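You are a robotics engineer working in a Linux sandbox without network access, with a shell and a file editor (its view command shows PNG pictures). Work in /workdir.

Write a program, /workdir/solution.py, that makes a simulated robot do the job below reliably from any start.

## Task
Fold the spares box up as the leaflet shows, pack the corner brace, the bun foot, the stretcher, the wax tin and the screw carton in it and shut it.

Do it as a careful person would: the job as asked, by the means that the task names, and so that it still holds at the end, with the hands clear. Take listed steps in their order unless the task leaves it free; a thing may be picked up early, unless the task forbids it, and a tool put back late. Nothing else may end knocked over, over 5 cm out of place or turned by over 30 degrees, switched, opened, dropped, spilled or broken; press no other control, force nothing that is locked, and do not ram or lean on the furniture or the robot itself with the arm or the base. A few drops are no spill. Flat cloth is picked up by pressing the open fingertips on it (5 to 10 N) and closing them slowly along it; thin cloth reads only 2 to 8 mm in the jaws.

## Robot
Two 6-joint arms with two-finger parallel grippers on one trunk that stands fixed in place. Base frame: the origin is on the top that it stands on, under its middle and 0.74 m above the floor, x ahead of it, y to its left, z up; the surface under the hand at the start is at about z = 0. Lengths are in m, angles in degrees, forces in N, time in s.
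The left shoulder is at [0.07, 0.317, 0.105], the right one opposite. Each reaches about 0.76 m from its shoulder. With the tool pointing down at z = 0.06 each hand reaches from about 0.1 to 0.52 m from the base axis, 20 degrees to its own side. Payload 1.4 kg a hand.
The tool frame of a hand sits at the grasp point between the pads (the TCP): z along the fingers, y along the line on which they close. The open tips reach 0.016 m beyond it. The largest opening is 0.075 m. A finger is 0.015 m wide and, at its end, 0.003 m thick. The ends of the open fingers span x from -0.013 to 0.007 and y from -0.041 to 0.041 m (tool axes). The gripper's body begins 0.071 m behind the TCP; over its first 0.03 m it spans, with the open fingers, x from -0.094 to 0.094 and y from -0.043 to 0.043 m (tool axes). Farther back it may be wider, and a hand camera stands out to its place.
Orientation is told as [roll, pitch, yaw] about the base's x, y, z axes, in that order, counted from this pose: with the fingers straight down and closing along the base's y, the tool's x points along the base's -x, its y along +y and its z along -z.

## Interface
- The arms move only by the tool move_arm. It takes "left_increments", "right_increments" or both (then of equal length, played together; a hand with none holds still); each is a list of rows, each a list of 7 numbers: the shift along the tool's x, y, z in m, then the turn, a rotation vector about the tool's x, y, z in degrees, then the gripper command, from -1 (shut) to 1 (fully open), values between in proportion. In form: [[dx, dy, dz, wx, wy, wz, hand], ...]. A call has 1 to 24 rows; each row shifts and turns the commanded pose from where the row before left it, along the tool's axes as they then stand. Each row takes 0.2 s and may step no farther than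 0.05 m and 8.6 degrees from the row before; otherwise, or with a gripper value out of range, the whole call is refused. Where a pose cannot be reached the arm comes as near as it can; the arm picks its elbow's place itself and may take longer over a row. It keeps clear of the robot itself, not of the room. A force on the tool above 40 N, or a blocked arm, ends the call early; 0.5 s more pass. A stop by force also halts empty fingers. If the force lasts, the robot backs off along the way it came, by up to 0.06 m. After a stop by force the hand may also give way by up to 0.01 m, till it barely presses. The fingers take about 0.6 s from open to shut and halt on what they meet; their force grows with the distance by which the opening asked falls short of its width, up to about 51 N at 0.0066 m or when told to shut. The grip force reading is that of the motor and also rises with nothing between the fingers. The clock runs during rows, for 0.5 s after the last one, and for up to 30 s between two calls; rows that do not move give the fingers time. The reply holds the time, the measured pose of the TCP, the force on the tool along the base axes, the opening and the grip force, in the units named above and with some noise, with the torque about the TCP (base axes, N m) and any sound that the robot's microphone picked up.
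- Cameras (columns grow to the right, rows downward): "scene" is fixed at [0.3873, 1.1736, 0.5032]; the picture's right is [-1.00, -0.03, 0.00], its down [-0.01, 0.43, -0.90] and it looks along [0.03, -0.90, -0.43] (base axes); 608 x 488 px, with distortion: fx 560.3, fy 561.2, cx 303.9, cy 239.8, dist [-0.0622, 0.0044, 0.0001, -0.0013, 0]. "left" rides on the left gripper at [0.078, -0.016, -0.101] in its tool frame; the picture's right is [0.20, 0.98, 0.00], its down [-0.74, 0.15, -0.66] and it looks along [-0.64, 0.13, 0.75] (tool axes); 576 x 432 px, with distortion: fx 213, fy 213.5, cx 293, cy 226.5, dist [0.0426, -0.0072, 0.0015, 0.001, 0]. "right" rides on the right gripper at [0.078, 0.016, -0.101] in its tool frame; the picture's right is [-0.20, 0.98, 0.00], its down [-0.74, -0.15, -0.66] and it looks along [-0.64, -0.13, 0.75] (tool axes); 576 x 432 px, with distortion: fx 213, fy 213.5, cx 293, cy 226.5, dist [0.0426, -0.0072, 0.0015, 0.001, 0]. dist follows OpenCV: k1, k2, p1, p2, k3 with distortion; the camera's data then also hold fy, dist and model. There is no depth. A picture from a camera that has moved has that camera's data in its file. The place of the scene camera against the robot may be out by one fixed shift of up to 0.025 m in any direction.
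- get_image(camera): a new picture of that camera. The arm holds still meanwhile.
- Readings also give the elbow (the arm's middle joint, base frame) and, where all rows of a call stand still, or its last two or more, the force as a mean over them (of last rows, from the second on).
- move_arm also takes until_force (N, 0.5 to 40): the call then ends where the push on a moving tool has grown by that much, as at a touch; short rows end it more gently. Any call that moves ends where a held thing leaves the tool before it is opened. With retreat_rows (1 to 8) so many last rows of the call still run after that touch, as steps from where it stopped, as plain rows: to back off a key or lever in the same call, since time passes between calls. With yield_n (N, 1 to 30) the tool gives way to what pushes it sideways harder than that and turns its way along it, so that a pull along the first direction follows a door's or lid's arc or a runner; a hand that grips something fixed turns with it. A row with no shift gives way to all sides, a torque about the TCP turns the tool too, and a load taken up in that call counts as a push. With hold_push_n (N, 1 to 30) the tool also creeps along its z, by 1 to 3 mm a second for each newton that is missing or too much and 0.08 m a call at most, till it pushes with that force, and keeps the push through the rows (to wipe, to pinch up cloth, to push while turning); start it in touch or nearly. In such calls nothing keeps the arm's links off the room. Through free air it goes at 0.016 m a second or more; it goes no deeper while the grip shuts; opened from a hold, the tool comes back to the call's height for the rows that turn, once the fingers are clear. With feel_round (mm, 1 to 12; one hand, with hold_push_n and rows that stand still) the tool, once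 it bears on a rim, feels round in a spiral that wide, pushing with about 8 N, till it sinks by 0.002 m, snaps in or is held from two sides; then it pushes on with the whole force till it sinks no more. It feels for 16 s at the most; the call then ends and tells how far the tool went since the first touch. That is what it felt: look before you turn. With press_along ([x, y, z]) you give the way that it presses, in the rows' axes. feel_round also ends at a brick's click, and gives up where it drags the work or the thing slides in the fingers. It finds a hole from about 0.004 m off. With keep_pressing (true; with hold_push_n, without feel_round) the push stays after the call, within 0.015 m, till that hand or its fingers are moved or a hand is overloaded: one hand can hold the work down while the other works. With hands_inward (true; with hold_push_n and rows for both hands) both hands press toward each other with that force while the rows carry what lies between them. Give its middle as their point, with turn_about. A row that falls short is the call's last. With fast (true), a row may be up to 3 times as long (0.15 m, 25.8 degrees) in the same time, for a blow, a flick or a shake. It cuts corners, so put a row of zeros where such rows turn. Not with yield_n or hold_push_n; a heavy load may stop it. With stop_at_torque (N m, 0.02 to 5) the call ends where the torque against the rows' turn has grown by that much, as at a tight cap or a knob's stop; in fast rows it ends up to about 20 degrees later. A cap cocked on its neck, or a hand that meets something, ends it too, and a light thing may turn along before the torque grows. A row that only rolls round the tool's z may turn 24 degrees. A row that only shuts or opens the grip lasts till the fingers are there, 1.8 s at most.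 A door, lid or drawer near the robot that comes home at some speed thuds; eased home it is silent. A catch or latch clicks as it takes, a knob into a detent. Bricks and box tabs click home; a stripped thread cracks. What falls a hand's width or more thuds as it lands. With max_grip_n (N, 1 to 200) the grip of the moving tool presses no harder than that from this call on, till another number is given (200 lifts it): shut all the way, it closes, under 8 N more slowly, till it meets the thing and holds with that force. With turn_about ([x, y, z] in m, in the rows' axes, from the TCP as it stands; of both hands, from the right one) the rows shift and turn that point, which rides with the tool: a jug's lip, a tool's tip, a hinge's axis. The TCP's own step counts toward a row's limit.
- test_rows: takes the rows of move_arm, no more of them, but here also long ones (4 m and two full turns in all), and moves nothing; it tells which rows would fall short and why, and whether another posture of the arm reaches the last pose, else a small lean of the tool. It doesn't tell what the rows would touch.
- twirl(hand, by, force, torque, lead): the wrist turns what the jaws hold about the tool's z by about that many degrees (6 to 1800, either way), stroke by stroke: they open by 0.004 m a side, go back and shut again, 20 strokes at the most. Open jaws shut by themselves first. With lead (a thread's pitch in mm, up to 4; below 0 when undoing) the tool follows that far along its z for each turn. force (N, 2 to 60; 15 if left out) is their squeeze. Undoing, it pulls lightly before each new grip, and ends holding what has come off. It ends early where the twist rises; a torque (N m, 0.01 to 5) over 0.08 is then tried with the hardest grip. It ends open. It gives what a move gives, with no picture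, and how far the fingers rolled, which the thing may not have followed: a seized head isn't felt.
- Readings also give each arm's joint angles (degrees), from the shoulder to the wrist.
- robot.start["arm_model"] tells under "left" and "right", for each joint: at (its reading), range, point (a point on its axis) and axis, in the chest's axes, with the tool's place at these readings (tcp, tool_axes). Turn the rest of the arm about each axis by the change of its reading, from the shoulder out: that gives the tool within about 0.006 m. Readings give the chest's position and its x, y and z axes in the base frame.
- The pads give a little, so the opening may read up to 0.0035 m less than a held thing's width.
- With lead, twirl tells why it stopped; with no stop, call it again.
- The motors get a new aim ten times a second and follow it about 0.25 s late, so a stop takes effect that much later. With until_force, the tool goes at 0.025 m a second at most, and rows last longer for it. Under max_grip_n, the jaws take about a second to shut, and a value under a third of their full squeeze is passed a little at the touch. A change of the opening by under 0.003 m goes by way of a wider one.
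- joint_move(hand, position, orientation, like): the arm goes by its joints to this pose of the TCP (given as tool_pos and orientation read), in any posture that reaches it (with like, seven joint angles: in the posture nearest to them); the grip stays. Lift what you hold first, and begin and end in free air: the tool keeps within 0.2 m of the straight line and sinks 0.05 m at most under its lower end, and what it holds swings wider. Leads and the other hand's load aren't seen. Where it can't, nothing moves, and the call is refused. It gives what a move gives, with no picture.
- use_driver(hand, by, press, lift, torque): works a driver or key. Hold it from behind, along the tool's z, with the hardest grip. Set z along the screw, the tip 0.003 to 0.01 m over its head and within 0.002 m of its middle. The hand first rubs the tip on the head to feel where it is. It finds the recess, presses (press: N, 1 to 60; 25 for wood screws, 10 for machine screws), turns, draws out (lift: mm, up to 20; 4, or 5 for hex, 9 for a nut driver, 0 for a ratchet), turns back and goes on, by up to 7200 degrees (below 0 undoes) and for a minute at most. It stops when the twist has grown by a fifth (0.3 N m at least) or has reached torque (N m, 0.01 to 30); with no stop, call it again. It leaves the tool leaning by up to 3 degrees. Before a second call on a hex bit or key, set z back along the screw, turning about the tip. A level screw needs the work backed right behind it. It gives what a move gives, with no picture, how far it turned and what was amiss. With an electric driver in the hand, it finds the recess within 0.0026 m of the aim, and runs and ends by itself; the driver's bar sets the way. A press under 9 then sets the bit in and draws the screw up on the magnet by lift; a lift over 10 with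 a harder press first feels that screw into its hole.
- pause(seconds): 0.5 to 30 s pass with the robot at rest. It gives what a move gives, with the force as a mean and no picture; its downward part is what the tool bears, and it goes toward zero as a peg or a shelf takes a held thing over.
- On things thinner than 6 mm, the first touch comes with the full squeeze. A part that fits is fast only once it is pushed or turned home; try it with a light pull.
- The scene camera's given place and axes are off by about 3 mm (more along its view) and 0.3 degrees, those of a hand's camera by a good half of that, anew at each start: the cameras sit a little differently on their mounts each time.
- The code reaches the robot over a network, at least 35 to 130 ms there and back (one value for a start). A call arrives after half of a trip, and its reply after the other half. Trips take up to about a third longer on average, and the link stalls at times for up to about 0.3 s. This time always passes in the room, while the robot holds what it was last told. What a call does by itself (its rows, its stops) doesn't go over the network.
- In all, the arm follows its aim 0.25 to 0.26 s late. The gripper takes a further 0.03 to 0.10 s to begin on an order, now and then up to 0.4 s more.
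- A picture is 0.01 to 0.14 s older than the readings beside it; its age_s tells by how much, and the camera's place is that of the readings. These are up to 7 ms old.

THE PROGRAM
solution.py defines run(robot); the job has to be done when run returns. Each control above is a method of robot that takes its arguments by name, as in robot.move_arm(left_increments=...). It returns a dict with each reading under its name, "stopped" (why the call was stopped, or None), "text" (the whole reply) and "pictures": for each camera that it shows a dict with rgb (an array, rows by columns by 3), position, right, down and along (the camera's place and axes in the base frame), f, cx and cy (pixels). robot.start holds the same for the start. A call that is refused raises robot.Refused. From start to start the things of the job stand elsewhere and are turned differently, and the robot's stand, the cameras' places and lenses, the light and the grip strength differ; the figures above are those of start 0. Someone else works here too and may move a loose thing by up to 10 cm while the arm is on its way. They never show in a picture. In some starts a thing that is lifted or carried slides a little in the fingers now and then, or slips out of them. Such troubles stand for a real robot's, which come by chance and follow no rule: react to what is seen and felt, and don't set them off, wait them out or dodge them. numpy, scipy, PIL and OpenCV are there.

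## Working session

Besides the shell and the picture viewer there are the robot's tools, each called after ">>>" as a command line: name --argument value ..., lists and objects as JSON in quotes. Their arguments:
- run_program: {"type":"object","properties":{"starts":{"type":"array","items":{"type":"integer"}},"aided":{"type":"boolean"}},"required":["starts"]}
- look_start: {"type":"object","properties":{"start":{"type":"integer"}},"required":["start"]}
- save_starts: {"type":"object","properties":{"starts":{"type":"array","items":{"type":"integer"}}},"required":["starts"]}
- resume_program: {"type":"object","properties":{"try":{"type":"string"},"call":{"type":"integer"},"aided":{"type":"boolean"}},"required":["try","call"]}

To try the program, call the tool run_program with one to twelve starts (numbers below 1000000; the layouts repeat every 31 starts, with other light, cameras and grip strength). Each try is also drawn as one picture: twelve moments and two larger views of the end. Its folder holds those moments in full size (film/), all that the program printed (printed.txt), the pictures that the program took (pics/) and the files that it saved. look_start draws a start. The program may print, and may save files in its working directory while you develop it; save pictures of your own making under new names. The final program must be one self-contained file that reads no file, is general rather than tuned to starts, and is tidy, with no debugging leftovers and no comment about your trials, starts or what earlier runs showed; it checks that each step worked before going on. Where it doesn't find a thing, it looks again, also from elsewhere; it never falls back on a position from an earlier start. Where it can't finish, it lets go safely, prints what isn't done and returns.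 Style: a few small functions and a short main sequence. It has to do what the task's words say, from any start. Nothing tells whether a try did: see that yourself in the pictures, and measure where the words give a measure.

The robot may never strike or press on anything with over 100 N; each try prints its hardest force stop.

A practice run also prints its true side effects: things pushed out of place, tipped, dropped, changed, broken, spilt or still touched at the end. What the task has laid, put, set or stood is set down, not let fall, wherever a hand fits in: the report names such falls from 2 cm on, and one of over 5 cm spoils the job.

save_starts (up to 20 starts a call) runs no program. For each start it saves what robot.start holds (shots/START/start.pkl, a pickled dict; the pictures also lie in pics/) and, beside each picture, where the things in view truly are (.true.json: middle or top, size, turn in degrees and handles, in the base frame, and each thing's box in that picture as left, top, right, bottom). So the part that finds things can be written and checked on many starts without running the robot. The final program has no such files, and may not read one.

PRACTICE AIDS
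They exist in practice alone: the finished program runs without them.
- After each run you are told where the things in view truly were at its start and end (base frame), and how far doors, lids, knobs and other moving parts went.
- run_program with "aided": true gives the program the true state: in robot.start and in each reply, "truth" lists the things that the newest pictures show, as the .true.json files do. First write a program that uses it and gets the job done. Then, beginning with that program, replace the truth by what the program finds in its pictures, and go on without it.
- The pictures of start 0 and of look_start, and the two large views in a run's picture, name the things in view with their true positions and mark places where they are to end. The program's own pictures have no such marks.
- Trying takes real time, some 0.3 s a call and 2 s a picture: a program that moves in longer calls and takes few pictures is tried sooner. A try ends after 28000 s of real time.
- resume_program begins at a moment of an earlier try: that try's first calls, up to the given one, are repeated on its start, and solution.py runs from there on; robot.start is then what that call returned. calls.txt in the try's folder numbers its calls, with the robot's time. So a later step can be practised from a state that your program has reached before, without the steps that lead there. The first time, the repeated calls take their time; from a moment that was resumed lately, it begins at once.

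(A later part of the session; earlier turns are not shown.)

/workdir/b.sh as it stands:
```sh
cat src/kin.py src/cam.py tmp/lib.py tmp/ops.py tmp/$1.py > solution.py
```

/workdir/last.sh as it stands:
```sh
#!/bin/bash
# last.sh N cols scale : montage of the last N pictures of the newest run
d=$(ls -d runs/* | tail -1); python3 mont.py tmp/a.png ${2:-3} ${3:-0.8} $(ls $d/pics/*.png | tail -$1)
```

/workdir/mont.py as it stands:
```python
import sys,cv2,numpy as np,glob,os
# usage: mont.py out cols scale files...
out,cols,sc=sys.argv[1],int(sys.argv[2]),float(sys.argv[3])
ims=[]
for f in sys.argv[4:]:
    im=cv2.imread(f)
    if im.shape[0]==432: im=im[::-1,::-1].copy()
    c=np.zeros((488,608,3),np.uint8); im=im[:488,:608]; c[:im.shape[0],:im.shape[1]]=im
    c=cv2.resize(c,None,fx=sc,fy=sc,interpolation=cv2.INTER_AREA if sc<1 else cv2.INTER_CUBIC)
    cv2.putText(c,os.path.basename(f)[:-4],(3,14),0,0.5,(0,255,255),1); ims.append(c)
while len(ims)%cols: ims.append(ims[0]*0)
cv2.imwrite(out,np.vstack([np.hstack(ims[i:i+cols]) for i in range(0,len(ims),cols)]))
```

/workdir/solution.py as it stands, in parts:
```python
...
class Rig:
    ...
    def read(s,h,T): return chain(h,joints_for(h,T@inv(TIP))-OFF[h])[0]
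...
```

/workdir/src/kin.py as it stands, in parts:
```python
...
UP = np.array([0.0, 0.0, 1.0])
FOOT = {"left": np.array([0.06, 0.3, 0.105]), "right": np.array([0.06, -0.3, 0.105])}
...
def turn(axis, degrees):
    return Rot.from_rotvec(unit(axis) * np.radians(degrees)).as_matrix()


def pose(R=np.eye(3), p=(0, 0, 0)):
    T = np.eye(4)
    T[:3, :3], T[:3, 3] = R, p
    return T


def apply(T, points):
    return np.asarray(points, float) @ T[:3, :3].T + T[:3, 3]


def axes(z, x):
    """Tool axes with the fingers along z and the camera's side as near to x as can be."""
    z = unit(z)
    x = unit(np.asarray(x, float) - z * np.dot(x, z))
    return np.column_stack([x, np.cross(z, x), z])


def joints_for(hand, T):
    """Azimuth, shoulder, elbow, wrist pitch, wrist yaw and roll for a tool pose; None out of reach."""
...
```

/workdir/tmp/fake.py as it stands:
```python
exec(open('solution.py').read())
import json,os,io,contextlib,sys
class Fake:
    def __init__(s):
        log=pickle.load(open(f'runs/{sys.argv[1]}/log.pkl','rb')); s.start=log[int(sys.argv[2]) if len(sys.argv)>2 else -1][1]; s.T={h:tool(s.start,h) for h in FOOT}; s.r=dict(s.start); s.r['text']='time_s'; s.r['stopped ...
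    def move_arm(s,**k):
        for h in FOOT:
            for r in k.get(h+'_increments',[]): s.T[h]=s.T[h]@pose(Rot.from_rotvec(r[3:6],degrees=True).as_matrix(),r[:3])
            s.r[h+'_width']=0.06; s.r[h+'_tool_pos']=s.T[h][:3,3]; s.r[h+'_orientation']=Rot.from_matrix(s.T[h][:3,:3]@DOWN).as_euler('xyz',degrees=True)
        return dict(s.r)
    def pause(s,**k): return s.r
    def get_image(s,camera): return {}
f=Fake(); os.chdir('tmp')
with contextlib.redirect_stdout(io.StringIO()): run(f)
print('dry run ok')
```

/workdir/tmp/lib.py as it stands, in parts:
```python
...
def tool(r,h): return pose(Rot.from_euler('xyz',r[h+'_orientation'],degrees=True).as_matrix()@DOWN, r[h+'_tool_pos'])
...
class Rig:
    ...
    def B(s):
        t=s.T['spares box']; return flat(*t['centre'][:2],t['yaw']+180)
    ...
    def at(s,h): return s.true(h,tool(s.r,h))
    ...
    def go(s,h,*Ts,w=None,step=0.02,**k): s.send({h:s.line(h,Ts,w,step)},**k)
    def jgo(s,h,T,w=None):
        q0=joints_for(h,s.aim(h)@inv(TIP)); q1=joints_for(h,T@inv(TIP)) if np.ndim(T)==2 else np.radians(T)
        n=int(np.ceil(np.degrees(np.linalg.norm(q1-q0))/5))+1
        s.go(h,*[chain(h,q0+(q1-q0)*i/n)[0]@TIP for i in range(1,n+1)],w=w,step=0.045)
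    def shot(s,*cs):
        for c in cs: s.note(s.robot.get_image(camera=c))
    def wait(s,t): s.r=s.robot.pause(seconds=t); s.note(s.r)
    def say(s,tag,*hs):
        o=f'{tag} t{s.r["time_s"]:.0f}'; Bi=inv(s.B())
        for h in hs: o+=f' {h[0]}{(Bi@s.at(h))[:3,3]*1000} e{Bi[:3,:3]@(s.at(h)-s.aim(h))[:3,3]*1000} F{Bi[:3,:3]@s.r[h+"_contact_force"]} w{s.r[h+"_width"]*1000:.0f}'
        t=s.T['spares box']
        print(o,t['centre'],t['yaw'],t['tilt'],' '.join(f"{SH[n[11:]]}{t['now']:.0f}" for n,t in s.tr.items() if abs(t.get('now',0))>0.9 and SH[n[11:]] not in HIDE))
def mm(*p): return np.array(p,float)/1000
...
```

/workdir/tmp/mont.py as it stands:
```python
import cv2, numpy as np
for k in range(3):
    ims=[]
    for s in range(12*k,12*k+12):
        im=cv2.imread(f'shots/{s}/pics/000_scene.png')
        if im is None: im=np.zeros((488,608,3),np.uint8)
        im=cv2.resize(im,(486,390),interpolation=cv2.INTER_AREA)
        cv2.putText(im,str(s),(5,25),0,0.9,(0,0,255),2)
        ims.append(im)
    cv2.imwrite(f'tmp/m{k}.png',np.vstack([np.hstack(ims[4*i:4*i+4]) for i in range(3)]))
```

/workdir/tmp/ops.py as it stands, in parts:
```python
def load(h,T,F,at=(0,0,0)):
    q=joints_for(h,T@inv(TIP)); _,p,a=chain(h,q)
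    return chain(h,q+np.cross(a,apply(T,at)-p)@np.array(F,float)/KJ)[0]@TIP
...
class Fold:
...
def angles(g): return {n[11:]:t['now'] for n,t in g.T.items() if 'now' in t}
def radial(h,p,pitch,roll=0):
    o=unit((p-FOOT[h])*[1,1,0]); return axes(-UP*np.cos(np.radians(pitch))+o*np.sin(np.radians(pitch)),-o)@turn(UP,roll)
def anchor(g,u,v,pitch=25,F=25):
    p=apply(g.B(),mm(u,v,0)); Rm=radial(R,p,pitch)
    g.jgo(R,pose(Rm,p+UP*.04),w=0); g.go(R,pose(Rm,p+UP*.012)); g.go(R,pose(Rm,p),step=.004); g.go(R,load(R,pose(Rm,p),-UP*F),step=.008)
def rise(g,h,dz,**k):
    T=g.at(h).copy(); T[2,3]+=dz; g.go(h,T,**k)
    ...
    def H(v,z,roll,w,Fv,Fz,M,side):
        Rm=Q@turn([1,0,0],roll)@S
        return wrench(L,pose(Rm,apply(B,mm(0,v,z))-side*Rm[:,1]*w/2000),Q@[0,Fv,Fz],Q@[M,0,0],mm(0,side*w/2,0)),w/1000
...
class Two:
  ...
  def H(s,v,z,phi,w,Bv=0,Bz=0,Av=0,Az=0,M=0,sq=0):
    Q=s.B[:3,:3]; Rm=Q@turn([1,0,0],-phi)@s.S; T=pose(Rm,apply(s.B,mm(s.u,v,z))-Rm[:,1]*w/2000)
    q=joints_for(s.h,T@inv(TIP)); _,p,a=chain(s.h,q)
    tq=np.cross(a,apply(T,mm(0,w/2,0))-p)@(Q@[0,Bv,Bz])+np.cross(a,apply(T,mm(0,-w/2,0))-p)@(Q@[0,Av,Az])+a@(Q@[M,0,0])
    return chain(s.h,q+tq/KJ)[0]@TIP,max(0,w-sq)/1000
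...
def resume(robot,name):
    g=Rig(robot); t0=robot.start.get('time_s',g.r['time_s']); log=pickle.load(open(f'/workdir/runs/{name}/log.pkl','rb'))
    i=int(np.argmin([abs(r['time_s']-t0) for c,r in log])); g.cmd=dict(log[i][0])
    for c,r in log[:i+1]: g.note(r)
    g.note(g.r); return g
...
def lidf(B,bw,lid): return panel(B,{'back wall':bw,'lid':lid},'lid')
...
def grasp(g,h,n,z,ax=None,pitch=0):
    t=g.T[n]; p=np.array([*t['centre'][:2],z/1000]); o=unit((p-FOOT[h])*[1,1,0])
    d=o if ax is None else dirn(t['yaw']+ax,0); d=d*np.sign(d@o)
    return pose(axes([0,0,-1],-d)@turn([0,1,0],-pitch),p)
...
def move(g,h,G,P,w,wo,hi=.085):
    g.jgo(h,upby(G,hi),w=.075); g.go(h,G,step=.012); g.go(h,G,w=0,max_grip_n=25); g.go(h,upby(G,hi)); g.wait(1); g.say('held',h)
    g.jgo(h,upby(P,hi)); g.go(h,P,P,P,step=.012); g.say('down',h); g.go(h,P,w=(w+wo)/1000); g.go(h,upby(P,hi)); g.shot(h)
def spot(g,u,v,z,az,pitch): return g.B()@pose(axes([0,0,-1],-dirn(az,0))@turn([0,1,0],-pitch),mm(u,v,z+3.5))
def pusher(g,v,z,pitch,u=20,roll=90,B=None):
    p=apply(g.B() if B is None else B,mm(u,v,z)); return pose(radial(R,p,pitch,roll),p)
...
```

>>> resume_program --try "042_start0" --call 330 --aided true

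```text
start 0: the program ran to its end; ended at 752 s after 32 calls; force stops 0; side effects: tape measure was pushed out of place; spares is still touched; spares lid is still touched; spares right back ear is still touched; spares left back ear is still touched; picture: runs/051_start0/film.png
truly, at the start (base frame, m): spares box middle [0.322, 0.347, 0.002], turned 147.0 degrees; corner brace middle [0.435, 0.632, 0.016], turned -178.0 degrees; spares box inside top [0.321, 0.346, 0.003], turned 147.0 degrees; bun foot middle [0.523, 0.565, 0.014], turned -6.0 degrees; stretcher middle [0.657, 0.497, 0.011], turned -155.0 degrees; wax tin middle [0.284, -0.018, 0.011], turned -149.0 degrees; screw carton middle [0.14, -0.204, 0.013], turned -78.0 degrees; spares box right front ear middle [0.275, 0.509, 0.002], turned to -0.0 degrees (shut 90.0, open 0.0); spares box right side middle [0.215, 0.417, 0.002], turned to 0.0 degrees (shut 90.0, open 0.0); spares box right back ear middle [0.156, 0.325, 0.002], turned to 0.0 degrees (shut 90.0, open 0.0); tape measure middle [0.198, -0.071, 0.019], turned -49.0 degrees; spares box front wall middle [0.382, 0.439, 0.002], turned to -0.0 degrees (shut 90.0, open 0.0); spares box wall top middle [0.397, 0.463, 0.002], turned to -0.0 degrees (shut 90.0, open 0.0); spares box inner wall middle [0.413, 0.487, 0.002], turned to -0.0 degrees (shut 90.0, open 0.0); spares box back wall middle [0.262, 0.255, 0.002], turned to -0.0 degrees (shut 90.0, open 0.0); spares box right lid wing middle [0.105, 0.229, 0.002], turned to 0.0 degrees (shut 90.0, open 0.0)
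truly, at the end (base frame, m): spares box middle [0.334, 0.273, 0.001], turned 140.0 degrees; corner brace middle [0.435, 0.632, 0.016], turned -178.0 degrees; spares box inside top [0.333, 0.272, 0.003], turned 140.0 degrees; bun foot middle [0.523, 0.565, 0.014], turned -6.0 degrees; stretcher middle [0.657, 0.497, 0.011], turned -155.0 degrees; spares box back wall middle [0.264, 0.19, 0.008], turned to 14.1 degrees (shut 90.0, open 0.0); spares box lid middle [0.227, 0.146, 0.086], turned to 51.4 degrees (shut 90.0, open 0.0); spares box right back ear middle [0.233, 0.273, 0.026], turned to 122.5 degrees (shut 90.0, open 0.0); spares box left back ear middle [0.354, 0.175, 0.026], turned to 128.9 degrees (shut 90.0, open 0.0); spares box left lid wing middle [0.315, 0.093, 0.097], turned to 75.9 degrees (shut 90.0, open 0.0); spares box left side middle [0.411, 0.208, 0.027], turned to 91.4 degrees (shut 90.0, open 0.0); spares box right side middle [0.257, 0.338, 0.027], turned to 91.4 degrees (shut 90.0, open 0.0); spares box right lid wing middle [0.158, 0.225, 0.097], turned to 70.0 degrees (shut 90.0, open 0.0); spares box inner wall middle [0.384, 0.332, 0.029], turned to 98.4 degrees (shut 90.0, open 0.0); spares box lid flap middle [0.216, 0.133, 0.172], turned to 73.3 degrees (shut 90.0, open 0.0); spares box wall top middle [0.386, 0.335, 0.053], turned to 80.7 degrees (shut 90.0, open 0.0)
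truly, parts that move: spares box right front ear turns from 90 (shut) to 0 (open) degrees: -0 at the start, -0 to 89.6 on the way, 89.6 at the end; spares box right side turns from 90 (shut) to 0 (open) degrees: 0 at the start, 0 to 91.5 on the way, 91.4 at the end; spares box right back ear turns from 90 (shut) to 0 (open) degrees: 0 at the start, 0 to 122.6 on the way, 122.5 at the end; spares box front wall turns from 90 (shut) to 0 (open) degrees: -0 at the start, -0 to 89.5 on the way, 89.5 at the end; spares box wall top turns from 90 (shut) to 0 (open) degrees: -0 at the start, -0 to 80.8 on the way, 80.7 at the end; spares box inner wall turns from 90 (shut) to 0 (open) degrees: -0 at the start, -0 to 98.4 on the way, 98.4 at the end; spares box back wall turns from 90 (shut) to 0 (open) degrees: -0 at the start, -0 to 14.1 on the way, 14.1 at the end; spares box right lid wing turns from 90 (shut) to 0 (open) degrees: 0 at the start, 0 to 70.2 on the way, 70 at the end
behind t713 l[   0.7 -149.7   18.7] e[0.7 0.3 1.7] F[-0.2 -1.6  2.3] w75 [0.334, 0.272, 0.002] 140.0 0 LID30 RBE77 LBE75 LW76 RW70 FL73
in t716 l[   2.8 -103.5   14. ] e[ 2.8 -3.5  8. ] F[-1.  -1.1  3.9] w75 [0.334, 0.272, 0.002] 140.0 0 LBE125 RBE119 LID30 LW76 RW70
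down t719 l[  2.2 -79.2   0.3] e[  3.1 -23.8  28.2] F[-0.3 -0.9 14.3] w75 [0.333, 0.272, 0.002] 140.0 0 RBE123 LBE129 LID29
under t732 r[  20.2 -257.3   43.6] e[ 0.2 -2.3 -1.4] F[ 0.7 -0.6  0.2] w0 [0.333, 0.272, 0.002] 140.0 0 FL73 RBE123 LBE129 LID29 LW76
-190 15 t737 r[  -1.5 -178.5   51.8] e[-2.9 11.7 36.8] F[-0.8 -0.9  6.1] w0 [0.333, 0.273, 0.001] 140.0 0 LID46 BW3 RBE123 LBE129 FL73 LW76 RW70
-145 5 t741 r[  -2.2 -141.5   27.2] e[-2.9  4.3 22.2] F[ 2.1 -3.1  6.2] w0 [0.334, 0.273, 0.001] 140.0 0 BW13 LID48 RBE123 LBE129 LW76 RW70 FL73
-132 12 t744 r[  -2.4 -136.1   19.5] e[-3.1 -3.3  7.5] F[ 2.3 -4.3  3.5] w0 [0.334, 0.273, 0.001] 140.0 0 BW13 LID46 RBE123 LBE129 LW76 RW70 FL73
-126 28 t746 r[   0.3 -134.5   12.7] e[ -0.3  -7.7 -15.3] F[ 0.7 -0.8 -2.2] w0 [0.334, 0.273, 0.001] 140.0 0 BW9 LID51 RBE123 LBE129 LW76 RW70 FL73
-118 40 t749 r[   1.6 -132.5   13.7] e[  0.9 -13.7 -26.3] F[ 1.2 -2.8 -2.6] w0 [0.334, 0.273, 0.001] 140.0 0 BW11 LID52 RBE123 LBE129 LW76 RW70 FL73
-110 46 t752 r[   0.8 -128.7   12.9] e[  0.2 -17.9 -33.1] F[ 0.6 -3.2 -2.7] w0 [0.334, 0.273, 0.001] 140.0 0 BW14 LID51 RBE122 LBE129 LW76 RW70
```

```bash
cd /workdir && ./last.sh 3 3 0.85
```

```text
(no output)
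```

View /workdir/tmp/a.png

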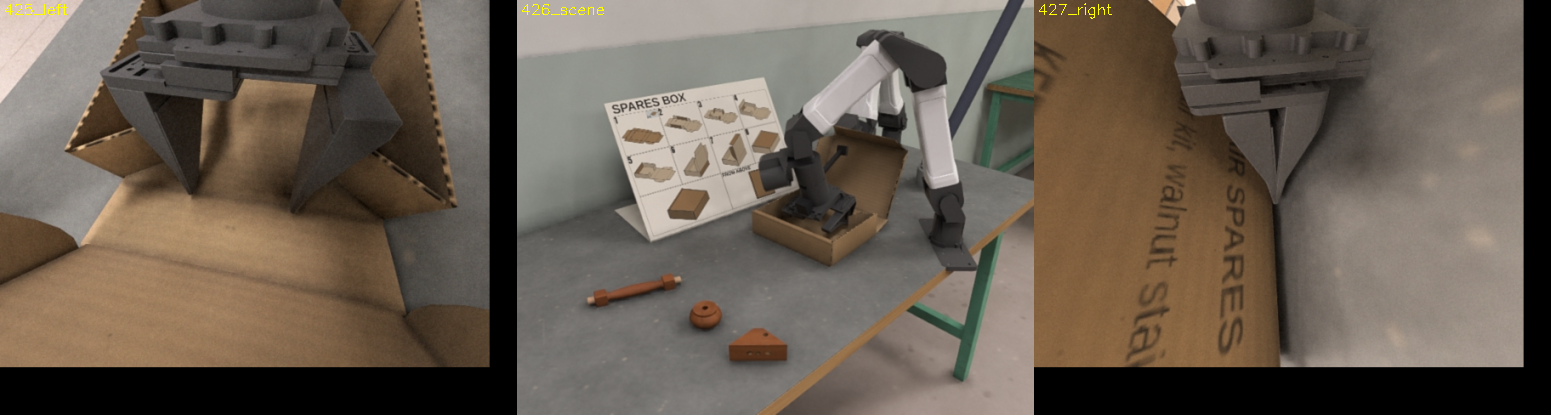

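```bash
cd /workdir && tail -5 runs/051_start0/calls.txt; cat > tmp/exp9.py <<'E'
HIDE={'WT','IW','FW','RFE','LFE','RS','LS','LW','RW'}
def run(robot):
    g=resume(robot,'051_start0'); B=g.B()
    Q=B[:3,:3]@axes([0,0,-1],[0,-1,0])@turn([0,1,0],22); H=lambda v,z: pose(Q,apply(B,mm(0,v,z)))
    g.go(R,pusher(g,-135,10,70,0,B=B),step=.005); g.go(L,H(-79,6),H(-68,5),load(L,H(-68,3),-UP*25),step=.005)
    for F in (2,4,6,8,10,12,14,14,16,16,8,4,2,0):
        for k in range(2):
            b=np.radians(angles(g)['back wall']); n=np.array([0,np.sin(b+.4),np.cos(b+.4)])
            T=pusher(g,-84-49*np.cos(b),1+49*np.sin(b),70,0,B=B)
            g.go(R,load(R,T,B[:3,:3]@n*F),step=.01); g.wait(1); g.shot('left')
        T=g.at(R); M=np.array(g.r['right_torque'])+np.cross(tool(g.r,R)[:3,3]-apply(B,mm(0,-84,1)),g.r['right_contact_force'])
        g.say(f'{F} M{M@B[:3,0]:.2f}',R)
    g.shot('scene','right')
E
sh b.sh exp9; python3 tmp/fake.py 051_start0 2>&1 | tail -6
```

```text
358 750.5 s move_arm
359 752.0 s pause
360 752.1 s get_image
361 752.1 s get_image
362 752.1 s get_image
dry run ok
```

>>> resume_program --try "051_start0" --call 358 --aided true

```text
start 0: the program ran to its end; ended at 829 s after 89 calls; force stops 0; side effects: tape measure was pushed out of place; spares is still touched; spares lid is still touched; spares right back ear is still touched; spares left back ear is still touched; picture: runs/052_start0/film.png
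truly, at the start (base frame, m): spares box middle [0.322, 0.347, 0.002], turned 147.0 degrees; corner brace middle [0.435, 0.632, 0.016], turned -178.0 degrees; spares box inside top [0.321, 0.346, 0.003], turned 147.0 degrees; bun foot middle [0.523, 0.565, 0.014], turned -6.0 degrees; stretcher middle [0.657, 0.497, 0.011], turned -155.0 degrees; wax tin middle [0.284, -0.018, 0.011], turned -149.0 degrees; screw carton middle [0.14, -0.204, 0.013], turned -78.0 degrees; spares box right front ear middle [0.275, 0.509, 0.002], turned to -0.0 degrees (shut 90.0, open 0.0); spares box right side middle [0.215, 0.417, 0.002], turned to 0.0 degrees (shut 90.0, open 0.0); spares box right back ear middle [0.156, 0.325, 0.002], turned to 0.0 degrees (shut 90.0, open 0.0); tape measure middle [0.198, -0.071, 0.019], turned -49.0 degrees; spares box front wall middle [0.382, 0.439, 0.002], turned to -0.0 degrees (shut 90.0, open 0.0); spares box wall top middle [0.397, 0.463, 0.002], turned to -0.0 degrees (shut 90.0, open 0.0); spares box inner wall middle [0.413, 0.487, 0.002], turned to -0.0 degrees (shut 90.0, open 0.0); spares box back wall middle [0.262, 0.255, 0.002], turned to -0.0 degrees (shut 90.0, open 0.0); spares box right lid wing middle [0.105, 0.229, 0.002], turned to 0.0 degrees (shut 90.0, open 0.0)
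truly, at the end (base frame, m): spares box middle [0.345, 0.287, 0.001], turned 140.0 degrees; corner brace middle [0.435, 0.632, 0.016], turned -178.0 degrees; spares box inside top [0.344, 0.286, 0.003], turned 140.0 degrees; bun foot middle [0.523, 0.565, 0.014], turned -6.0 degrees; stretcher middle [0.657, 0.497, 0.011], turned -155.0 degrees; spares box back wall middle [0.279, 0.207, 0.018], turned to 40.0 degrees (shut 90.0, open 0.0); spares box lid middle [0.231, 0.15, 0.091], turned to 6.3 degrees (shut 90.0, open 0.0); spares box left back ear middle [0.365, 0.188, 0.027], turned to 127.1 degrees (shut 90.0, open 0.0); spares box right back ear middle [0.244, 0.284, 0.027], turned to 118.7 degrees (shut 90.0, open 0.0); spares box left lid wing middle [0.317, 0.094, 0.107], turned to 75.8 degrees (shut 90.0, open 0.0); spares box left side middle [0.423, 0.222, 0.027], turned to 90.5 degrees (shut 90.0, open 0.0); spares box right side middle [0.267, 0.352, 0.027], turned to 90.8 degrees (shut 90.0, open 0.0); spares box right lid wing middle [0.159, 0.225, 0.106], turned to 70.0 degrees (shut 90.0, open 0.0); spares box lid flap middle [0.203, 0.116, 0.167], turned to 73.2 degrees (shut 90.0, open 0.0); spares box inner wall middle [0.394, 0.347, 0.029], turned to 98.5 degrees (shut 90.0, open 0.0); spares box front wall middle [0.399, 0.352, 0.027], turned to 89.5 degrees (shut 90.0, open 0.0)
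truly, parts that move: spares box right front ear turns from 90 (shut) to 0 (open) degrees: -0 at the start, -0 to -0 on the way, -0 at the end; spares box right side turns from 90 (shut) to 0 (open) degrees: 0 at the start, 0 to 91.5 on the way, 90.8 at the end; spares box right back ear turns from 90 (shut) to 0 (open) degrees: 0 at the start, 0 to 122.6 on the way, 118.7 at the end; spares box front wall turns from 90 (shut) to 0 (open) degrees: -0 at the start, -0 to 89.5 on the way, 89.5 at the end; spares box wall top turns from 90 (shut) to 0 (open) degrees: -0 at the start, -0 to 80.8 on the way, 80.7 at the end; spares box inner wall turns from 90 (shut) to 0 (open) degrees: -0 at the start, -0 to 98.5 on the way, 98.5 at the end; spares box back wall turns from 90 (shut) to 0 (open) degrees: -0 at the start, -0 to 79.7 on the way, 40 at the end; spares box right lid wing turns from 90 (shut) to 0 (open) degrees: 0 at the start, 0 to 70.1 on the way, 70 at the end
2 M0.07 t764 r[   1.5 -141.6   21.2] e[ 0.2 -4.7 -8.2] F[ 0.  -2.1 -0.6] w0 [0.342, 0.284, 0.001] 140.0 0 BW8 LID45 RBE119 LBE129 FL73
4 M0.18 t769 r[   2.4 -139.3   24.9] e[  0.2 -10.7 -28.1] F[ 0.4 -2.2 -2.7] w0 [0.342, 0.284, 0.001] 140.0 0 BW11 LID45 RBE119 LBE129 FL73
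6 M0.14 t774 r[   3.  -132.4   45.1] e[ -2.8 -11.7 -35.4] F[-0.  -1.2 -2.3] w0 [0.343, 0.285, 0.001] 140.0 0 BW26 LID47 RBE119 LBE129 FL73
8 M0.46 t780 r[   4.9 -121.8   71.2] e[ -8.  -13.2 -30.4] F[ 0.9 -5.1 -2.1] w0 [0.343, 0.285, 0.001] 140.0 0 BW37 LID50 RBE119 LBE129 FL73
10 M0.59 t784 r[   5.7 -117.4   77.7] e[-12.8 -17.  -37.4] F[-0.1 -5.5 -3.2] w0 [0.343, 0.285, 0.001] 140.0 0 BW47 LID37 RBE119 LBE129 FL73
12 M0.67 t789 r[   6.8 -112.8   82.7] e[-19.3 -20.5 -36.4] F[-0.8 -7.1 -2. ] w0 [0.343, 0.286, 0.001] 140.0 0 BW57 LID24 RBE119 LBE129 FL73
14 M0.76 t794 r[   7.3 -109.1   85.2] e[-25.2 -22.6 -33.6] F[-0.5 -8.  -1.4] w0 [0.344, 0.287, 0.001] 140.0 0 BW64 LID14 LBE128 RBE119 FL73
14 M0.74 t799 r[   7.3 -100.7   87.1] e[-27.2 -16.7 -10. ] F[-0.5 -7.8 -0.6] w0 [0.344, 0.287, 0.001] 140.0 0 BW78 LID-6 LBE127 RBE119 FL73
16 M0.25 t804 r[ 21.7 -92.6  60.9] e[-18.9 -11.9 -10.1] F[-1.3 -4.2  0. ] w0 [0.345, 0.287, 0.001] 140.0 0 BW79 LID-7 LBE127 RBE119 FL73
16 M0.32 t809 r[ 22.  -92.4  61. ] e[-18.4 -11.8 -11.6] F[-1.1 -4.3  0.5] w0 [0.345, 0.287, 0.001] 140.0 0 BW79 LID-7 LBE127 RBE119 FL73
8 M0.02 t814 r[  19.2 -100.5   55.1] e[ -0.3  -3.5 -14.3] F[ 0.   0.  -1.3] w0 [0.345, 0.287, 0.001] 140.0 0 BW68 LID5 LBE127 RBE119 FL73
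4 M0.01 t819 r[  11.6 -114.2   52.8] e[  2.7  -1.1 -10.9] F[ 0.4 -0.3 -0.8] w0 [0.345, 0.287, 0.001] 140.0 0 BW56 LID6 LBE127 RBE119 FL73
2 M0.02 t824 r[   5.9 -126.3   45.8] e[ 1.9 -0.  -5.9] F[-0.2 -0.1 -0.2] w0 [0.345, 0.287, 0.001] 140.0 0 BW44 LID6 LBE127 RBE119 FL73
0 M-0.02 t829 r[   2.2 -137.    34.5] e[1.6 1.8 1.4] F[ 0.  -0.4  0.5] w0 [0.345, 0.287, 0.001] 140.0 0 BW40 LID6 LBE127 RBE119 FL73
```

```bash
cd /workdir && cat >> tmp/ops.py <<'E'
def lower(g,B,v,z,pitch,w,u=0,F=(0,0)):
    Q=B[:3,:3]@turn([1,0,0],pitch)@axes([0,0,-1],[-1,0,0]); p=apply(B,mm(u,v,z))
    return load(R,pose(Q,p+Q[:,1]*w/2000),B[:3,:3]@[0,*F],mm(0,-w/2,0))
def earsin(g,lean=22):
    B=g.B(); Q=B[:3,:3]@axes([0,0,-1],[0,-1,0])@turn([0,1,0],lean); H=lambda v,z: pose(Q,apply(B,mm(0,v,z)))
    g.jgo(L,H(-165,70),w=.075); g.go(L,H(-165,12),step=.01); g.go(L,H(-125,7),H(-75,6),step=.005); g.say('in',L); g.go(L,H(-70,3),load(L,H(-70,3),-UP*20),step=.005); g.shot('left'); g.say('down',L)
    return H
def scoop(g,to=75):
    B=g.B(); g.jgo(R,lower(g,B,-330,70,45,75),w=.075); g.go(R,lower(g,B,-312,12,50,75),step=.01); g.go(R,lower(g,B,-310,1,50,75,F=(0,-1)),lower(g,B,-294,1,50,75,F=(3,-1)),step=.004); g.shot('right'); g.say('at',R)
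    for b in (4,8,12,16,22,30,45,60,to):
        c,s=np.cos(np.radians(b)),np.sin(np.radians(b)); r=np.interp(b,[8,30],[208,190]); F=np.interp(b,[12,30],[3,1])
        g.go(R,lower(g,B,-84-r*c,1+r*s,50,75,F=(F,np.interp(b,[0,14,25],[0,1.2,.3]))),step=.005); g.shot('right'); g.say(str(b),R)
E
cat > tmp/exp9.py <<'E'
HIDE={'WT','IW','FW','RFE','LFE','RS','LS','LW','RW'}
def run(robot):
    g=resume(robot,'040_start0'); g.cmd={h:tool(g.r,h) for h in FOOT}; B=g.B(); p=apply(B,mm(0,70,100)); g.go(L,pose(radial(L,p,30),p))
    p=apply(B,mm(30,-100,110)); g.jgo(L,pose(radial(L,p,10),p))
    H=earsin(g); scoop(g); g.shot('scene','left')
E
sh b.sh exp9; python3 tmp/fake.py 040_start0 8 2>&1 | tail -6
```

```text
dry run ok
```

>>> resume_program --try "040_start0" --call 316 --aided true

```text
start 0: the program ran to its end; ended at 722 s after 32 calls; force stops 0; side effects: spares is still touched; spares right back ear is still touched; spares left back ear is still touched; picture: runs/053_start0/film.png
truly, at the start (base frame, m): spares box middle [0.322, 0.347, 0.002], turned 147.0 degrees; corner brace middle [0.435, 0.632, 0.016], turned -178.0 degrees; spares box inside top [0.321, 0.346, 0.003], turned 147.0 degrees; bun foot middle [0.523, 0.565, 0.014], turned -6.0 degrees; stretcher middle [0.657, 0.497, 0.011], turned -155.0 degrees; wax tin middle [0.284, -0.018, 0.011], turned -149.0 degrees; screw carton middle [0.14, -0.204, 0.013], turned -78.0 degrees; spares box right front ear middle [0.275, 0.509, 0.002], turned to -0.0 degrees (shut 90.0, open 0.0); spares box right side middle [0.215, 0.417, 0.002], turned to 0.0 degrees (shut 90.0, open 0.0); spares box right back ear middle [0.156, 0.325, 0.002], turned to 0.0 degrees (shut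 90.0, open 0.0); tape measure middle [0.198, -0.071, 0.019], turned -49.0 degrees; spares box front wall middle [0.382, 0.439, 0.002], turned to -0.0 degrees (shut 90.0, open 0.0); spares box wall top middle [0.397, 0.463, 0.002], turned to -0.0 degrees (shut 90.0, open 0.0); spares box inner wall middle [0.413, 0.487, 0.002], turned to -0.0 degrees (shut 90.0, open 0.0); spares box back wall middle [0.262, 0.255, 0.002], turned to -0.0 degrees (shut 90.0, open 0.0); spares box right lid wing middle [0.105, 0.229, 0.002], turned to 0.0 degrees (shut 90.0, open 0.0)
truly, at the end (base frame, m): spares box middle [0.34, 0.282, 0.001], turned 140.0 degrees; corner brace middle [0.435, 0.632, 0.016], turned -178.0 degrees; spares box inside top [0.339, 0.281, 0.003], turned 140.0 degrees; bun foot middle [0.523, 0.565, 0.014], turned -6.0 degrees; stretcher middle [0.657, 0.497, 0.011], turned -155.0 degrees; wax tin middle [0.288, -0.029, 0.011], turned -141.0 degrees; screw carton middle [0.14, -0.204, 0.013], turned -78.0 degrees; spares box back wall middle [0.269, 0.198, 0.001], turned to 0.1 degrees (shut 90.0, open 0.0); spares box left back ear middle [0.357, 0.182, 0.027], turned to 122.6 degrees (shut 90.0, open 0.0); spares box right back ear middle [0.239, 0.283, 0.027], turned to 125.6 degrees (shut 90.0, open 0.0); spares box right side middle [0.262, 0.347, 0.027], turned to 90.9 degrees (shut 90.0, open 0.0); spares box left side middle [0.418, 0.217, 0.027], turned to 89.6 degrees (shut 90.0, open 0.0); spares box lid middle [0.204, 0.119, 0.02], turned to 13.5 degrees (shut 90.0, open 0.0); spares box inner wall middle [0.389, 0.341, 0.029], turned to 98.5 degrees (shut 90.0, open 0.0); spares box wall top middle [0.392, 0.344, 0.053], turned to 80.6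 degrees (shut 90.0, open 0.0); spares box front wall middle [0.394, 0.346, 0.027], turned to 89.5 degrees (shut 90.0, open 0.0)
truly, parts that move: spares box right front ear turns from 90 (shut) to 0 (open) degrees: -0 at the start, -0 to 89.6 on the way, 89.6 at the end; spares box right side turns from 90 (shut) to 0 (open) degrees: 0 at the start, 0 to 91.2 on the way, 90.9 at the end; spares box right back ear turns from 90 (shut) to 0 (open) degrees: 0 at the start, 0 to 126.9 on the way, 125.6 at the end; spares box front wall turns from 90 (shut) to 0 (open) degrees: -0 at the start, -0 to 89.5 on the way, 89.5 at the end; spares box wall top turns from 90 (shut) to 0 (open) degrees: -0 at the start, -0 to 80.8 on the way, 80.6 at the end; spares box inner wall turns from 90 (shut) to 0 (open) degrees: -0 at the start, -0 to 98.5 on the way, 98.5 at the end; spares box back wall turns from 90 (shut) to 0 (open) degrees: -0 at the start, -0 to 12 on the way, 0.1 at the end; spares box right lid wing turns from 90 (shut) to 0 (open) degrees: 0 at the start, 0 to 70.2 on the way, 70.1 at the end
in t690 l[  1.9 -88.5   5.2] e[ 0.1 -2.  -0.8] F[-0.4 -2.   0.7] w74 [0.339, 0.281, 0.002] 140.0 0 LBE122 RBE127
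down t694 l[  1.5 -79.4  -0.2] e[  2.1 -32.7  37.8] F[ 1.5 -0.3 20.1] w74 [0.34, 0.281, 0.001] 140.0 0 LBE123 RBE126
at t706 r[  -0.9 -263.7   46.5] e[-3.2 -3.6  6.5] F[ 1.1 -5.6  7.1] w74 [0.34, 0.281, 0.001] 140.0 0 FL74 BW3 LBE123 RBE126 LID3
4 t708 r[   0.2 -262.    50.2] e[  0.2  -9.7 -13.9] F[-0.1 -2.4 -2.1] w75 [0.34, 0.281, 0.001] 140.0 0 FL74 BW3 LBE123 RBE126 LID3
8 t709 r[   0.3 -259.9   65.8] e[  0.7 -10.  -15.2] F[ 0.8 -1.1 -1.2] w75 [0.34, 0.281, 0.001] 140.0 0 FL74 BW6 LBE123 RBE126 LID5
12 t710 r[   0.4 -256.8   77.8] e[  1.1 -13.7 -19.4] F[ 0.2 -2.2 -0.7] w75 [0.34, 0.281, 0.001] 140.0 0 FL74 BW8 LBE123 RBE126 LID7
16 t712 r[   0.2 -253.6   86.6] e[  0.9 -15.  -21. ] F[ 0.9 -2.9 -0.8] w75 [0.34, 0.281, 0.001] 140.0 0 FL74 BW9 LBE123 RBE126 LID9
22 t713 r[  -0.1 -247.6  100.3] e[ -0.2 -15.6 -17.6] F[ 0.5 -4.4  0.2] w75 [0.34, 0.281, 0.001] 140.0 0 FL74 BW11 LBE123 RBE126 LID12
30 t714 r[  -0.9 -240.5  111. ] e[ -1.  -21.4 -21.5] F[ 0.8 -6.4  1. ] w75 [0.34, 0.281, 0.001] 140.0 0 FL74 BW12 LBE123 RBE126 LID15
45 t717 r[   0.1 -197.   167. ] e[-0.9 -7.2 -4.7] F[ 0.8 -1.1 -0.8] w75 [0.34, 0.282, 0.001] 140.0 0 FL74 BW10 LBE122 RBE126 LID43
60 t720 r[  -0.7 -156.7  199. ] e[-1.9 -6.1 -2.7] F[ 0.1 -1.7  0.6] w75 [0.34, 0.282, 0.001] 140.0 0 BW11 FL75 LBE122 RBE126 LID53
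75 t722 r[   0.2 -105.5  221.5] e[-1.2 -0.6  1. ] F[-0.1 -1.4 -0.4] w75 [0.34, 0.282, 0.001] 140.0 0 LBE123 RBE126 LID14
```

```bash
cd /workdir && cat >> tmp/ops.py <<'E'
def winglift(g,a=62,to=42):
    B=g.B(); G=lambda b,d=26,F=0: load(R,pose(B[:3,:3]@axes([0,0,-1],[0,-1,0])@turn([0,1,0],-(35-b*.4)),apply(lidf(B,b,0),mm(100,-135-a,d))),UP*F)
    g.jgo(R,G(0,70),w=.05); g.go(R,G(0)); g.go(R,G(0),w=0,max_grip_n=15)
    for b in (10,20,30,to): g.go(R,G(b,F=1),step=.005); g.shot('right'); g.say(f'lift{b}',R)
    g.wait(1); g.go(R,G(15),step=.008); g.go(R,G(15),w=.04); g.go(R,G(15,70)); g.shot('right'); g.say('free')
def scoop(g,to=78):
    B=g.B(); g.jgo(R,lower(g,B,-335,110,35,75),w=.075); g.go(R,lower(g,B,-320,20,50,75),step=.01); g.go(R,lower(g,B,-275,12,50,75),step=.006); g.shot('right'); g.say('at',R)
    for b in (20,35,50,65,to):
        c,s=np.cos(np.radians(b)),np.sin(np.radians(b)); r=180
        g.go(R,lower(g,B,-84-r*c,1+r*s,50,75),step=.008); g.shot('right'); g.say(str(b),R)
def packone(g,n,G,P,w,wo):
    for k in range(3):
        g.shot('scene')
        if k and np.linalg.norm(np.array(g.T[n]['centre'])-g.B()[:3,3])<.12: return
        move(g,L,G(),P,w,wo)
E
cat > tmp/exp9.py <<'E'
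HIDE={'WT','IW','FW','RFE','LFE','RS','LS'}
def run(robot):
    g=resume(robot,'040_start0'); g.cmd={h:tool(g.r,h) for h in FOOT}; B=g.B(); p=apply(B,mm(0,70,100)); g.go(L,pose(radial(L,p,30),p))
    g.T['screw carton']=dict(centre=[.14,-.204],yaw=-78); g.T['wax tin']=dict(centre=[.288,-.029],yaw=-78); o=pose(p=[-.004,0,0])
    packone(g,'wax tin',lambda:grasp(g,L,'wax tin',3,None,5)@o,spot(g,-45,38,3,90,5)@o,52,10)
    g.jgo(R,[35,-5,95,70,0,0]);  g.T['screw carton']=dict(centre=[.14,-.204],yaw=-78)
    G=grasp(g,R,'screw carton',8,0,-28); move(g,R,G,pose(p=[.14,.05,0])@G,40,20,.045);  g.T['screw carton']=dict(centre=[.28,-.154],yaw=-78)
    move(g,R,grasp(g,R,'screw carton',8,0,0),spot(g,10,-235,8,180,0),40,20,.07); g.jgo(R,[45,-5,85,70,0,0])
    packone(g,'screw carton',lambda:grasp(g,L,'screw carton',6,0,12),spot(g,45,38,6,0,12),40,8)
    anchor(g,0,-270,30,20); p=apply(g.B(),mm(30,-60,110)); g.jgo(L,pose(radial(L,p,10),p))
    H=earsin(g); rise(g,R,.07); winglift(g); scoop(g); g.shot('scene','left')
    g.go(L,H(-70,6)); g.go(L,H(-70,6),w=.02); g.go(L,H(-50,60),H(30,90)); g.shot('left'); g.say('out')
    B=g.B(); g.go(R,*[lower(g,B,-84-180*np.cos(b),180*np.sin(b),50,75) for b in np.radians([65,50,35,28])],lower(g,B,-330,80,45,75)); g.shot('right','scene'); g.say('rest')
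    packone(g,'bun foot',lambda:grasp(g,L,'bun foot',2,None,25)@o,spot(g,-45,-18,2,30,25)@o,52,8)
    packone(g,'corner brace',lambda:grasp(g,L,'corner brace',5,0,25),spot(g,45,-18,5,0,25),36,8)
    g.shot('scene')
E
sh b.sh exp9; cat > tmp/t1.py <<'E'
src=open('solution.py').read().replace("def packone(","def packone(*a): pass\ndef packone_(")
exec(open('tmp/fake.py').read().replace("open('solution.py').read()","src"))
E
python3 tmp/t1.py 040_start0 8 2>&1 | tail -6
```

```text
dry run ok
```

```bash
cd /workdir && sed -i 's/anchor(g,0,-270,30,20)/anchor(g,20,-263,30,20)/' tmp/exp9.py; sh b.sh exp9
```

```text
(no output)
```

>>> resume_program --try "040_start0" --call 316 --aided true

```text
start 0: the program crashed; ended at 836 s after 95 calls; force stops 0; side effects: spares lid is still touched; picture: runs/054_start0/film.png
truly, at the start (base frame, m): spares box middle [0.322, 0.347, 0.002], turned 147.0 degrees; corner brace middle [0.435, 0.632, 0.016], turned -178.0 degrees; spares box inside top [0.321, 0.346, 0.003], turned 147.0 degrees; bun foot middle [0.523, 0.565, 0.014], turned -6.0 degrees; stretcher middle [0.657, 0.497, 0.011], turned -155.0 degrees; wax tin middle [0.284, -0.018, 0.011], turned -149.0 degrees; screw carton middle [0.14, -0.204, 0.013], turned -78.0 degrees; spares box right front ear middle [0.275, 0.509, 0.002], turned to -0.0 degrees (shut 90.0, open 0.0); spares box right side middle [0.215, 0.417, 0.002], turned to 0.0 degrees (shut 90.0, open 0.0); spares box right back ear middle [0.156, 0.325, 0.002], turned to 0.0 degrees (shut 90.0, open 0.0); tape measure middle [0.198, -0.071, 0.019], turned -49.0 degrees; spares box front wall middle [0.382, 0.439, 0.002], turned to -0.0 degrees (shut 90.0, open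 0.0); spares box wall top middle [0.397, 0.463, 0.002], turned to -0.0 degrees (shut 90.0, open 0.0); spares box inner wall middle [0.413, 0.487, 0.002], turned to -0.0 degrees (shut 90.0, open 0.0); spares box back wall middle [0.262, 0.255, 0.002], turned to -0.0 degrees (shut 90.0, open 0.0); spares box right lid wing middle [0.105, 0.229, 0.002], turned to 0.0 degrees (shut 90.0, open 0.0)
truly, at the end (base frame, m): spares box middle [0.353, 0.3, 0.009], turned 140.0 degrees; corner brace middle [0.435, 0.632, 0.016], turned -178.0 degrees; spares box inside top [0.352, 0.299, 0.011], turned 140.0 degrees; bun foot middle [0.523, 0.565, 0.014], turned -6.0 degrees; stretcher middle [0.657, 0.497, 0.011], turned -155.0 degrees; wax tin middle [0.341, 0.361, 0.018], turned -36.0 degrees; screw carton middle [0.41, 0.299, 0.021], turned -40.0 degrees; spares box lid flap middle [0.243, 0.168, 0.219], turned to 59.2 degrees (shut 90.0, open 0.0); spares box lid middle [0.259, 0.187, 0.131], turned to 5.5 degrees (shut 90.0, open 0.0); spares box wall top middle [0.407, 0.366, 0.053], turned to 80.7 degrees (shut 90.0, open 0.0); spares box back wall middle [0.291, 0.225, 0.039], turned to 52.0 degrees (shut 90.0, open 0.0); spares box inner wall middle [0.403, 0.362, 0.029], turned to 98.4 degrees (shut 90.0, open 0.0); spares box left back ear middle [0.359, 0.193, 0.043], turned to 87.0 degrees (shut 90.0, open 0.0); spares box right back ear middle [0.246, 0.286, 0.042], turned to 87.8 degrees (shut 90.0, open 0.0); spares box front wall middle [0.408, 0.367, 0.027], turned to 89.5 degrees (shut 90.0, open 0.0); spares box left side middle [0.433, 0.238, 0.035], turned to 89.6 degrees (shut 90.0, open 0.0)
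truly, parts that move: spares box right front ear turns from 90 (shut) to 0 (open) degrees: -0 at the start, -0 to 89.6 on the way, 89.6 at the end; spares box right side turns from 90 (shut) to 0 (open) degrees: 0 at the start, 0 to 90.8 on the way, 90.6 at the end; spares box right back ear turns from 90 (shut) to 0 (open) degrees: 0 at the start, 0 to 125.3 on the way, 87.8 at the end; spares box front wall turns from 90 (shut) to 0 (open) degrees: -0 at the start, -0 to 89.5 on the way, 89.5 at the end; spares box wall top turns from 90 (shut) to 0 (open) degrees: -0 at the start, -0 to 80.8 on the way, 80.7 at the end; spares box inner wall turns from 90 (shut) to 0 (open) degrees: -0 at the start, -0 to 98.4 on the way, 98.4 at the end; spares box back wall turns from 90 (shut) to 0 (open) degrees: -0 at the start, -0.2 to 65.7 on the way, 52 at the end; spares box right lid wing turns from 90 (shut) to 0 (open) degrees: 0 at the start, 0 to 70.2 on the way, 70.1 at the end
5 LBE114 LID-2 FL58
lift20 t800 r[  97.3 -188.2   54. ] e[ -2.3  -9.7 -13.3] F[ 0.3 -1.  -4.7] w3 [0.333, 0.271, 0.001] 140.0 0 LW89 BW14 RBE125 LBE114 FL58
lift30 t802 r[  97.7 -179.6   67.9] e[ -2.  -12.6 -15.1] F[-1.  -0.8 -4.8] w3 [0.333, 0.271, 0.001] 140.0 0 LW89 BW20 RBE125 LBE114 LID1 FL58
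lift42 t803 r[  97.8 -166.2   84.5] e[ -2.  -16.4 -14.3] F[-0.1 -5.  -4.9] w3 [0.333, 0.271, 0.001] 140.0 0 LW89 BW30 RBE125 LBE114 LID2 FL59
free t809 [0.333, 0.271, 0.001] 140.0 0 BW6 RBE125 LBE114 LW76 LID-2
at t820 r[  -0.6 -251.1   44.9] e[-0.6 -0.2  4.1] F[ 0.6 -1.6  3.2] w74 [0.333, 0.271, 0.001] 140.0 0 FL59 BW8 LID-1 RBE125 LBE114 LW76 RW70
20 t822 r[   0.4 -234.8   84.2] e[ 0.4 -5.8 -7.1] F[-1.   2.  -0.4] w75 [0.333, 0.271, 0.001] 140.0 0 FL59 BW17 LID3 RBE125 LBE114 LW76 RW70
35 t824 r[   1.  -213.7  126.8] e[ 1.  -6.4 -6.2] F[ 0.2 -2.2 -2.3] w75 [0.333, 0.271, 0.001] 140.0 0 FL59 BW26 RBE125 LBE114 LID8 LW76 RW70
50 t826 r[   0.6 -184.5  158.1] e[ 0.6 -8.9 -9.5] F[ 0.6 -2.1 -1. ] w75 [0.333, 0.271, 0.001] 140.0 0 FL59 BW37 RBE125 LBE114 LID11 RW70 LW76
65 t828 r[  -0.1 -144.   186.8] e[-0.1 -8.1 -6.1] F[ 0.3 -2.2 -1.5] w75 [0.333, 0.271, 0.001] 140.0 0 FL59 BW52 RBE125 LBE114 LID11 RW70 LW76
78 t829 r[  -0.5 -104.4  202.1] e[-0.5 -7.1 -3.7] F[-0.6 -2.2 -1.2] w75 [0.333, 0.271, 0.001] 140.0 0 FL59 BW66 RBE125 LBE114 LID11 RW70 LW76
! ['left hand out of reach, approached as far as the arm can: row 8 (row 8: joi']
Traceback (most recent call last):
  File "solution.py", line 383, in run
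    g.go(L,H(-70,6)); g.go(L,H(-70,6),w=.02); g.go(L,H(-50,60),H(30,90)); g.shot('left'); g.say('out')
                                              ~~~~^^^^^^^^^^^^^^^^^^^^^^
  File "solution.py", line 163, in go
    def go(s,h,*Ts,w=None,step=0.02,**k): s.send({h:s.line(h,Ts,w,step)},**k)
                                          ~~~~~~^^^^^^^^^^^^^^^^^^^^^^^^^^^^^
  File "solution.py", line 150, in send
    if 'out of reach' in s.r['text']: raise Exception(s.r['text'][:200])
                                      ^^^^^^^^^^^^^^^^^^^^^^^^^^^^^^^^^^
Exception: time_s: 835.7
left_tool_pos: [0.349, 0.2942, 0.1056]
left_orientation: [2.0, 21.6, 52.3]
left_contact_force: [-2.4, -1.5, -0.4]
left_torque: [-0.02, -0.04, 0.05]
left_width: 0.0197
left_finger_force:
```

```bash
cd /workdir && python3 - <<'E'
import pickle
log=pickle.load(open('runs/054_start0/log.pkl','rb'))
r=log[-1][1]; print(r['left_joint angles'],[l for l in r['text'].split('\n') if 'reach' in l])
exec(open('src/kin.py').read()); print(np.degrees(joints_for('left',log[-1][0]['left'])))
s=pickle.load(open('shots/0/start.pkl','rb')); print([j['range'] for j in s['arm_model']['left']['joints']] if 'joints' in s['arm_model']['left'] else s['arm_model']['left'])
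E
head -14 runs/054_start0/printed.txt | cut -c1-170; tail -8 runs/054_start0/calls.txt
```

```text
[-11.3, 25.8, 0.0, 84.4, 87.7, 77.6, 38.7] ['left hand out of reach, approached as far as the arm can: row 8 (row 8: joint 4 at its end (1 is at the shoulder); short by 0.005 m and 0.0 degrees)']
[ 11.83257901  27.81355992  81.1234308   89.78768316 -12.26788329
 -37.69001218]
{'at': [-58.93, 1.35, 0.0, 102.56, 75.5, 90.64, -58.88], 'range': [[-148.0, 173.0], [-88.0, 118.0], [0.0, 0.0], [2.0, 175.0], [-88.0, 88.0], [2.0, 178.0], [-118.0, 118.0]], 'point': [[0.06, 0.3, -0.0409], [0.0703, 0.3171, 0.0], [0.0703, 0.3171, 0.0], [0.0735, 0.3224, 0.264], [0.2037, 0.5385, 0.2633], [0.2245, 0.573, 0.1898], [0.204, 0.5397, 0.154]], 'axis': [[0.0, 0.0, -1.0], [-0.8565, 0.5161, 0.0], [0.0, 0.0, 0.0], [-0.8565, 0.5161, 0.0], [-0.8565, 0.5161, 0.0], [0.5161, 0.8565, 0.0104], [0.0042, -0.0147, 0.9999]], 'slides': [False, False, False, False, False, False, False], 'tcp': [0.1594, 0.5416, 0.0232], 'tool_axes': [[-1.0, -0.001, 0.0042], [-0.0009, 0.9999, 0.0148], [-0.0042, 0.0147, -0.9999]]}
held t690 l[ 162.3 -260.4   84.8] e[ 0.1 -0.6 -3.6] F[-0.3  0.1 -0.8] w50 [0.333, 0.271, 0.002] 140.0 0 LW76 FL73 LBE74 RW70 RBE74
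down t697 l[-45.2  40.3   7.4] e[-0.2 -1.6  0.5] F[-0.1  0.6  0.8] w50 [0.333, 0.271, 0.002] 140.0 0 RBE74 LBE74
held t713 r[ 158.5 -486.7   51.1] e[ 1.   1.3 -1.9] F[ 0.6  0.4 -1.2] w40 [0.333, 0.271, 0.002] 140.0 0 RBE74
down t718 r[ 230.8 -358.6   17.2] e[-1.8  1.   9.2] F[-0.2  0.6  5.2] w40 [0.333, 0.271, 0.002] 140.0 0 RBE74
held t730 r[ 232.7 -360.5   75.4] e[ 0.1 -0.9 -2.6] F[ 0.2  0.6 -0.5] w40 [0.333, 0.271, 0.002] 140.0 0 RBE74
down t736 r[   8.6 -236.2   16.9] e[-1.4 -1.2  5.4] F[-0.3  0.9  3.4] w40 [0.333, 0.271, 0.002] 140.0 0 FL73 LW76 RW70
held t754 l[  11.3 -240.1   85.5] e[-1.   0.2 -5.5] F[ 0.   1.3 -0.5] w40 [0.333, 0.271, 0.002] 140.0 0 FL73 LW76 RW70 LBE74 RBE74
down t760 l[44.7 37.   9.6] e[-0.3 -1.   0.1] F[ 0.2  0.1 -0.4] w40 [0.333, 0.271, 0.002] 140.0 0 LBE74 RBE74
in t784 l[  0.2 -77.7   5.6] e[ 0.2 -2.7 -0.4] F[-0.  -1.1  0.4] w74 [0.333, 0.271, 0.002] 140.0 0 FL73 RBE125 LBE114 LW76
down t788 l[  0.7 -69.6  -0.2] e[  2.4 -35.1  37.7] F[-0.4 -1.  18.6] w74 [0.333, 0.271, 0.002] 140.0 0 FL73 RBE125 LBE114 LW76
lift10 t799 r[  96.6 -194.8   39.7] e[-2.9 -7.6 -9.9] F[-0.  -1.8 -4. ] w3 [0.333, 0.271, 0.001] 140.0 0 LW89 BW8 RBE125 LBE114 LID-2 FL58
lift20 t800 r[  97.3 -188.2   54. ] e[ -2.3  -9.7 -13.3] F[ 0.3 -1.  -4.7] w3 [0.333, 0.271, 0.001] 140.0 0 LW89 BW14 RBE125 LBE114 FL58
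lift30 t802 r[  97.7 -179.6   67.9] e[ -2.  -12.6 -15.1] F[-1.  -0.8 -4.8] w3 [0.333, 0.271, 0.001] 140.0 0 LW89 BW20 RBE125 LBE114 LID1 FL58
lift42 t803 r[  97.8 -166.2   84.5] e[ -2.  -16.4 -14.3] F[-0.1 -5.  -4.9] w3 [0.333, 0.271, 0.001] 140.0 0 LW89 BW30 RBE125 LBE114 LID2 FL59
404 827.6 s get_image
405 829.4 s move_arm
406 829.5 s get_image
407 829.6 s get_image
408 829.6 s get_image
409 830.8 s move_arm
410 833.6 s move_arm
411 835.7 s move_arm
```

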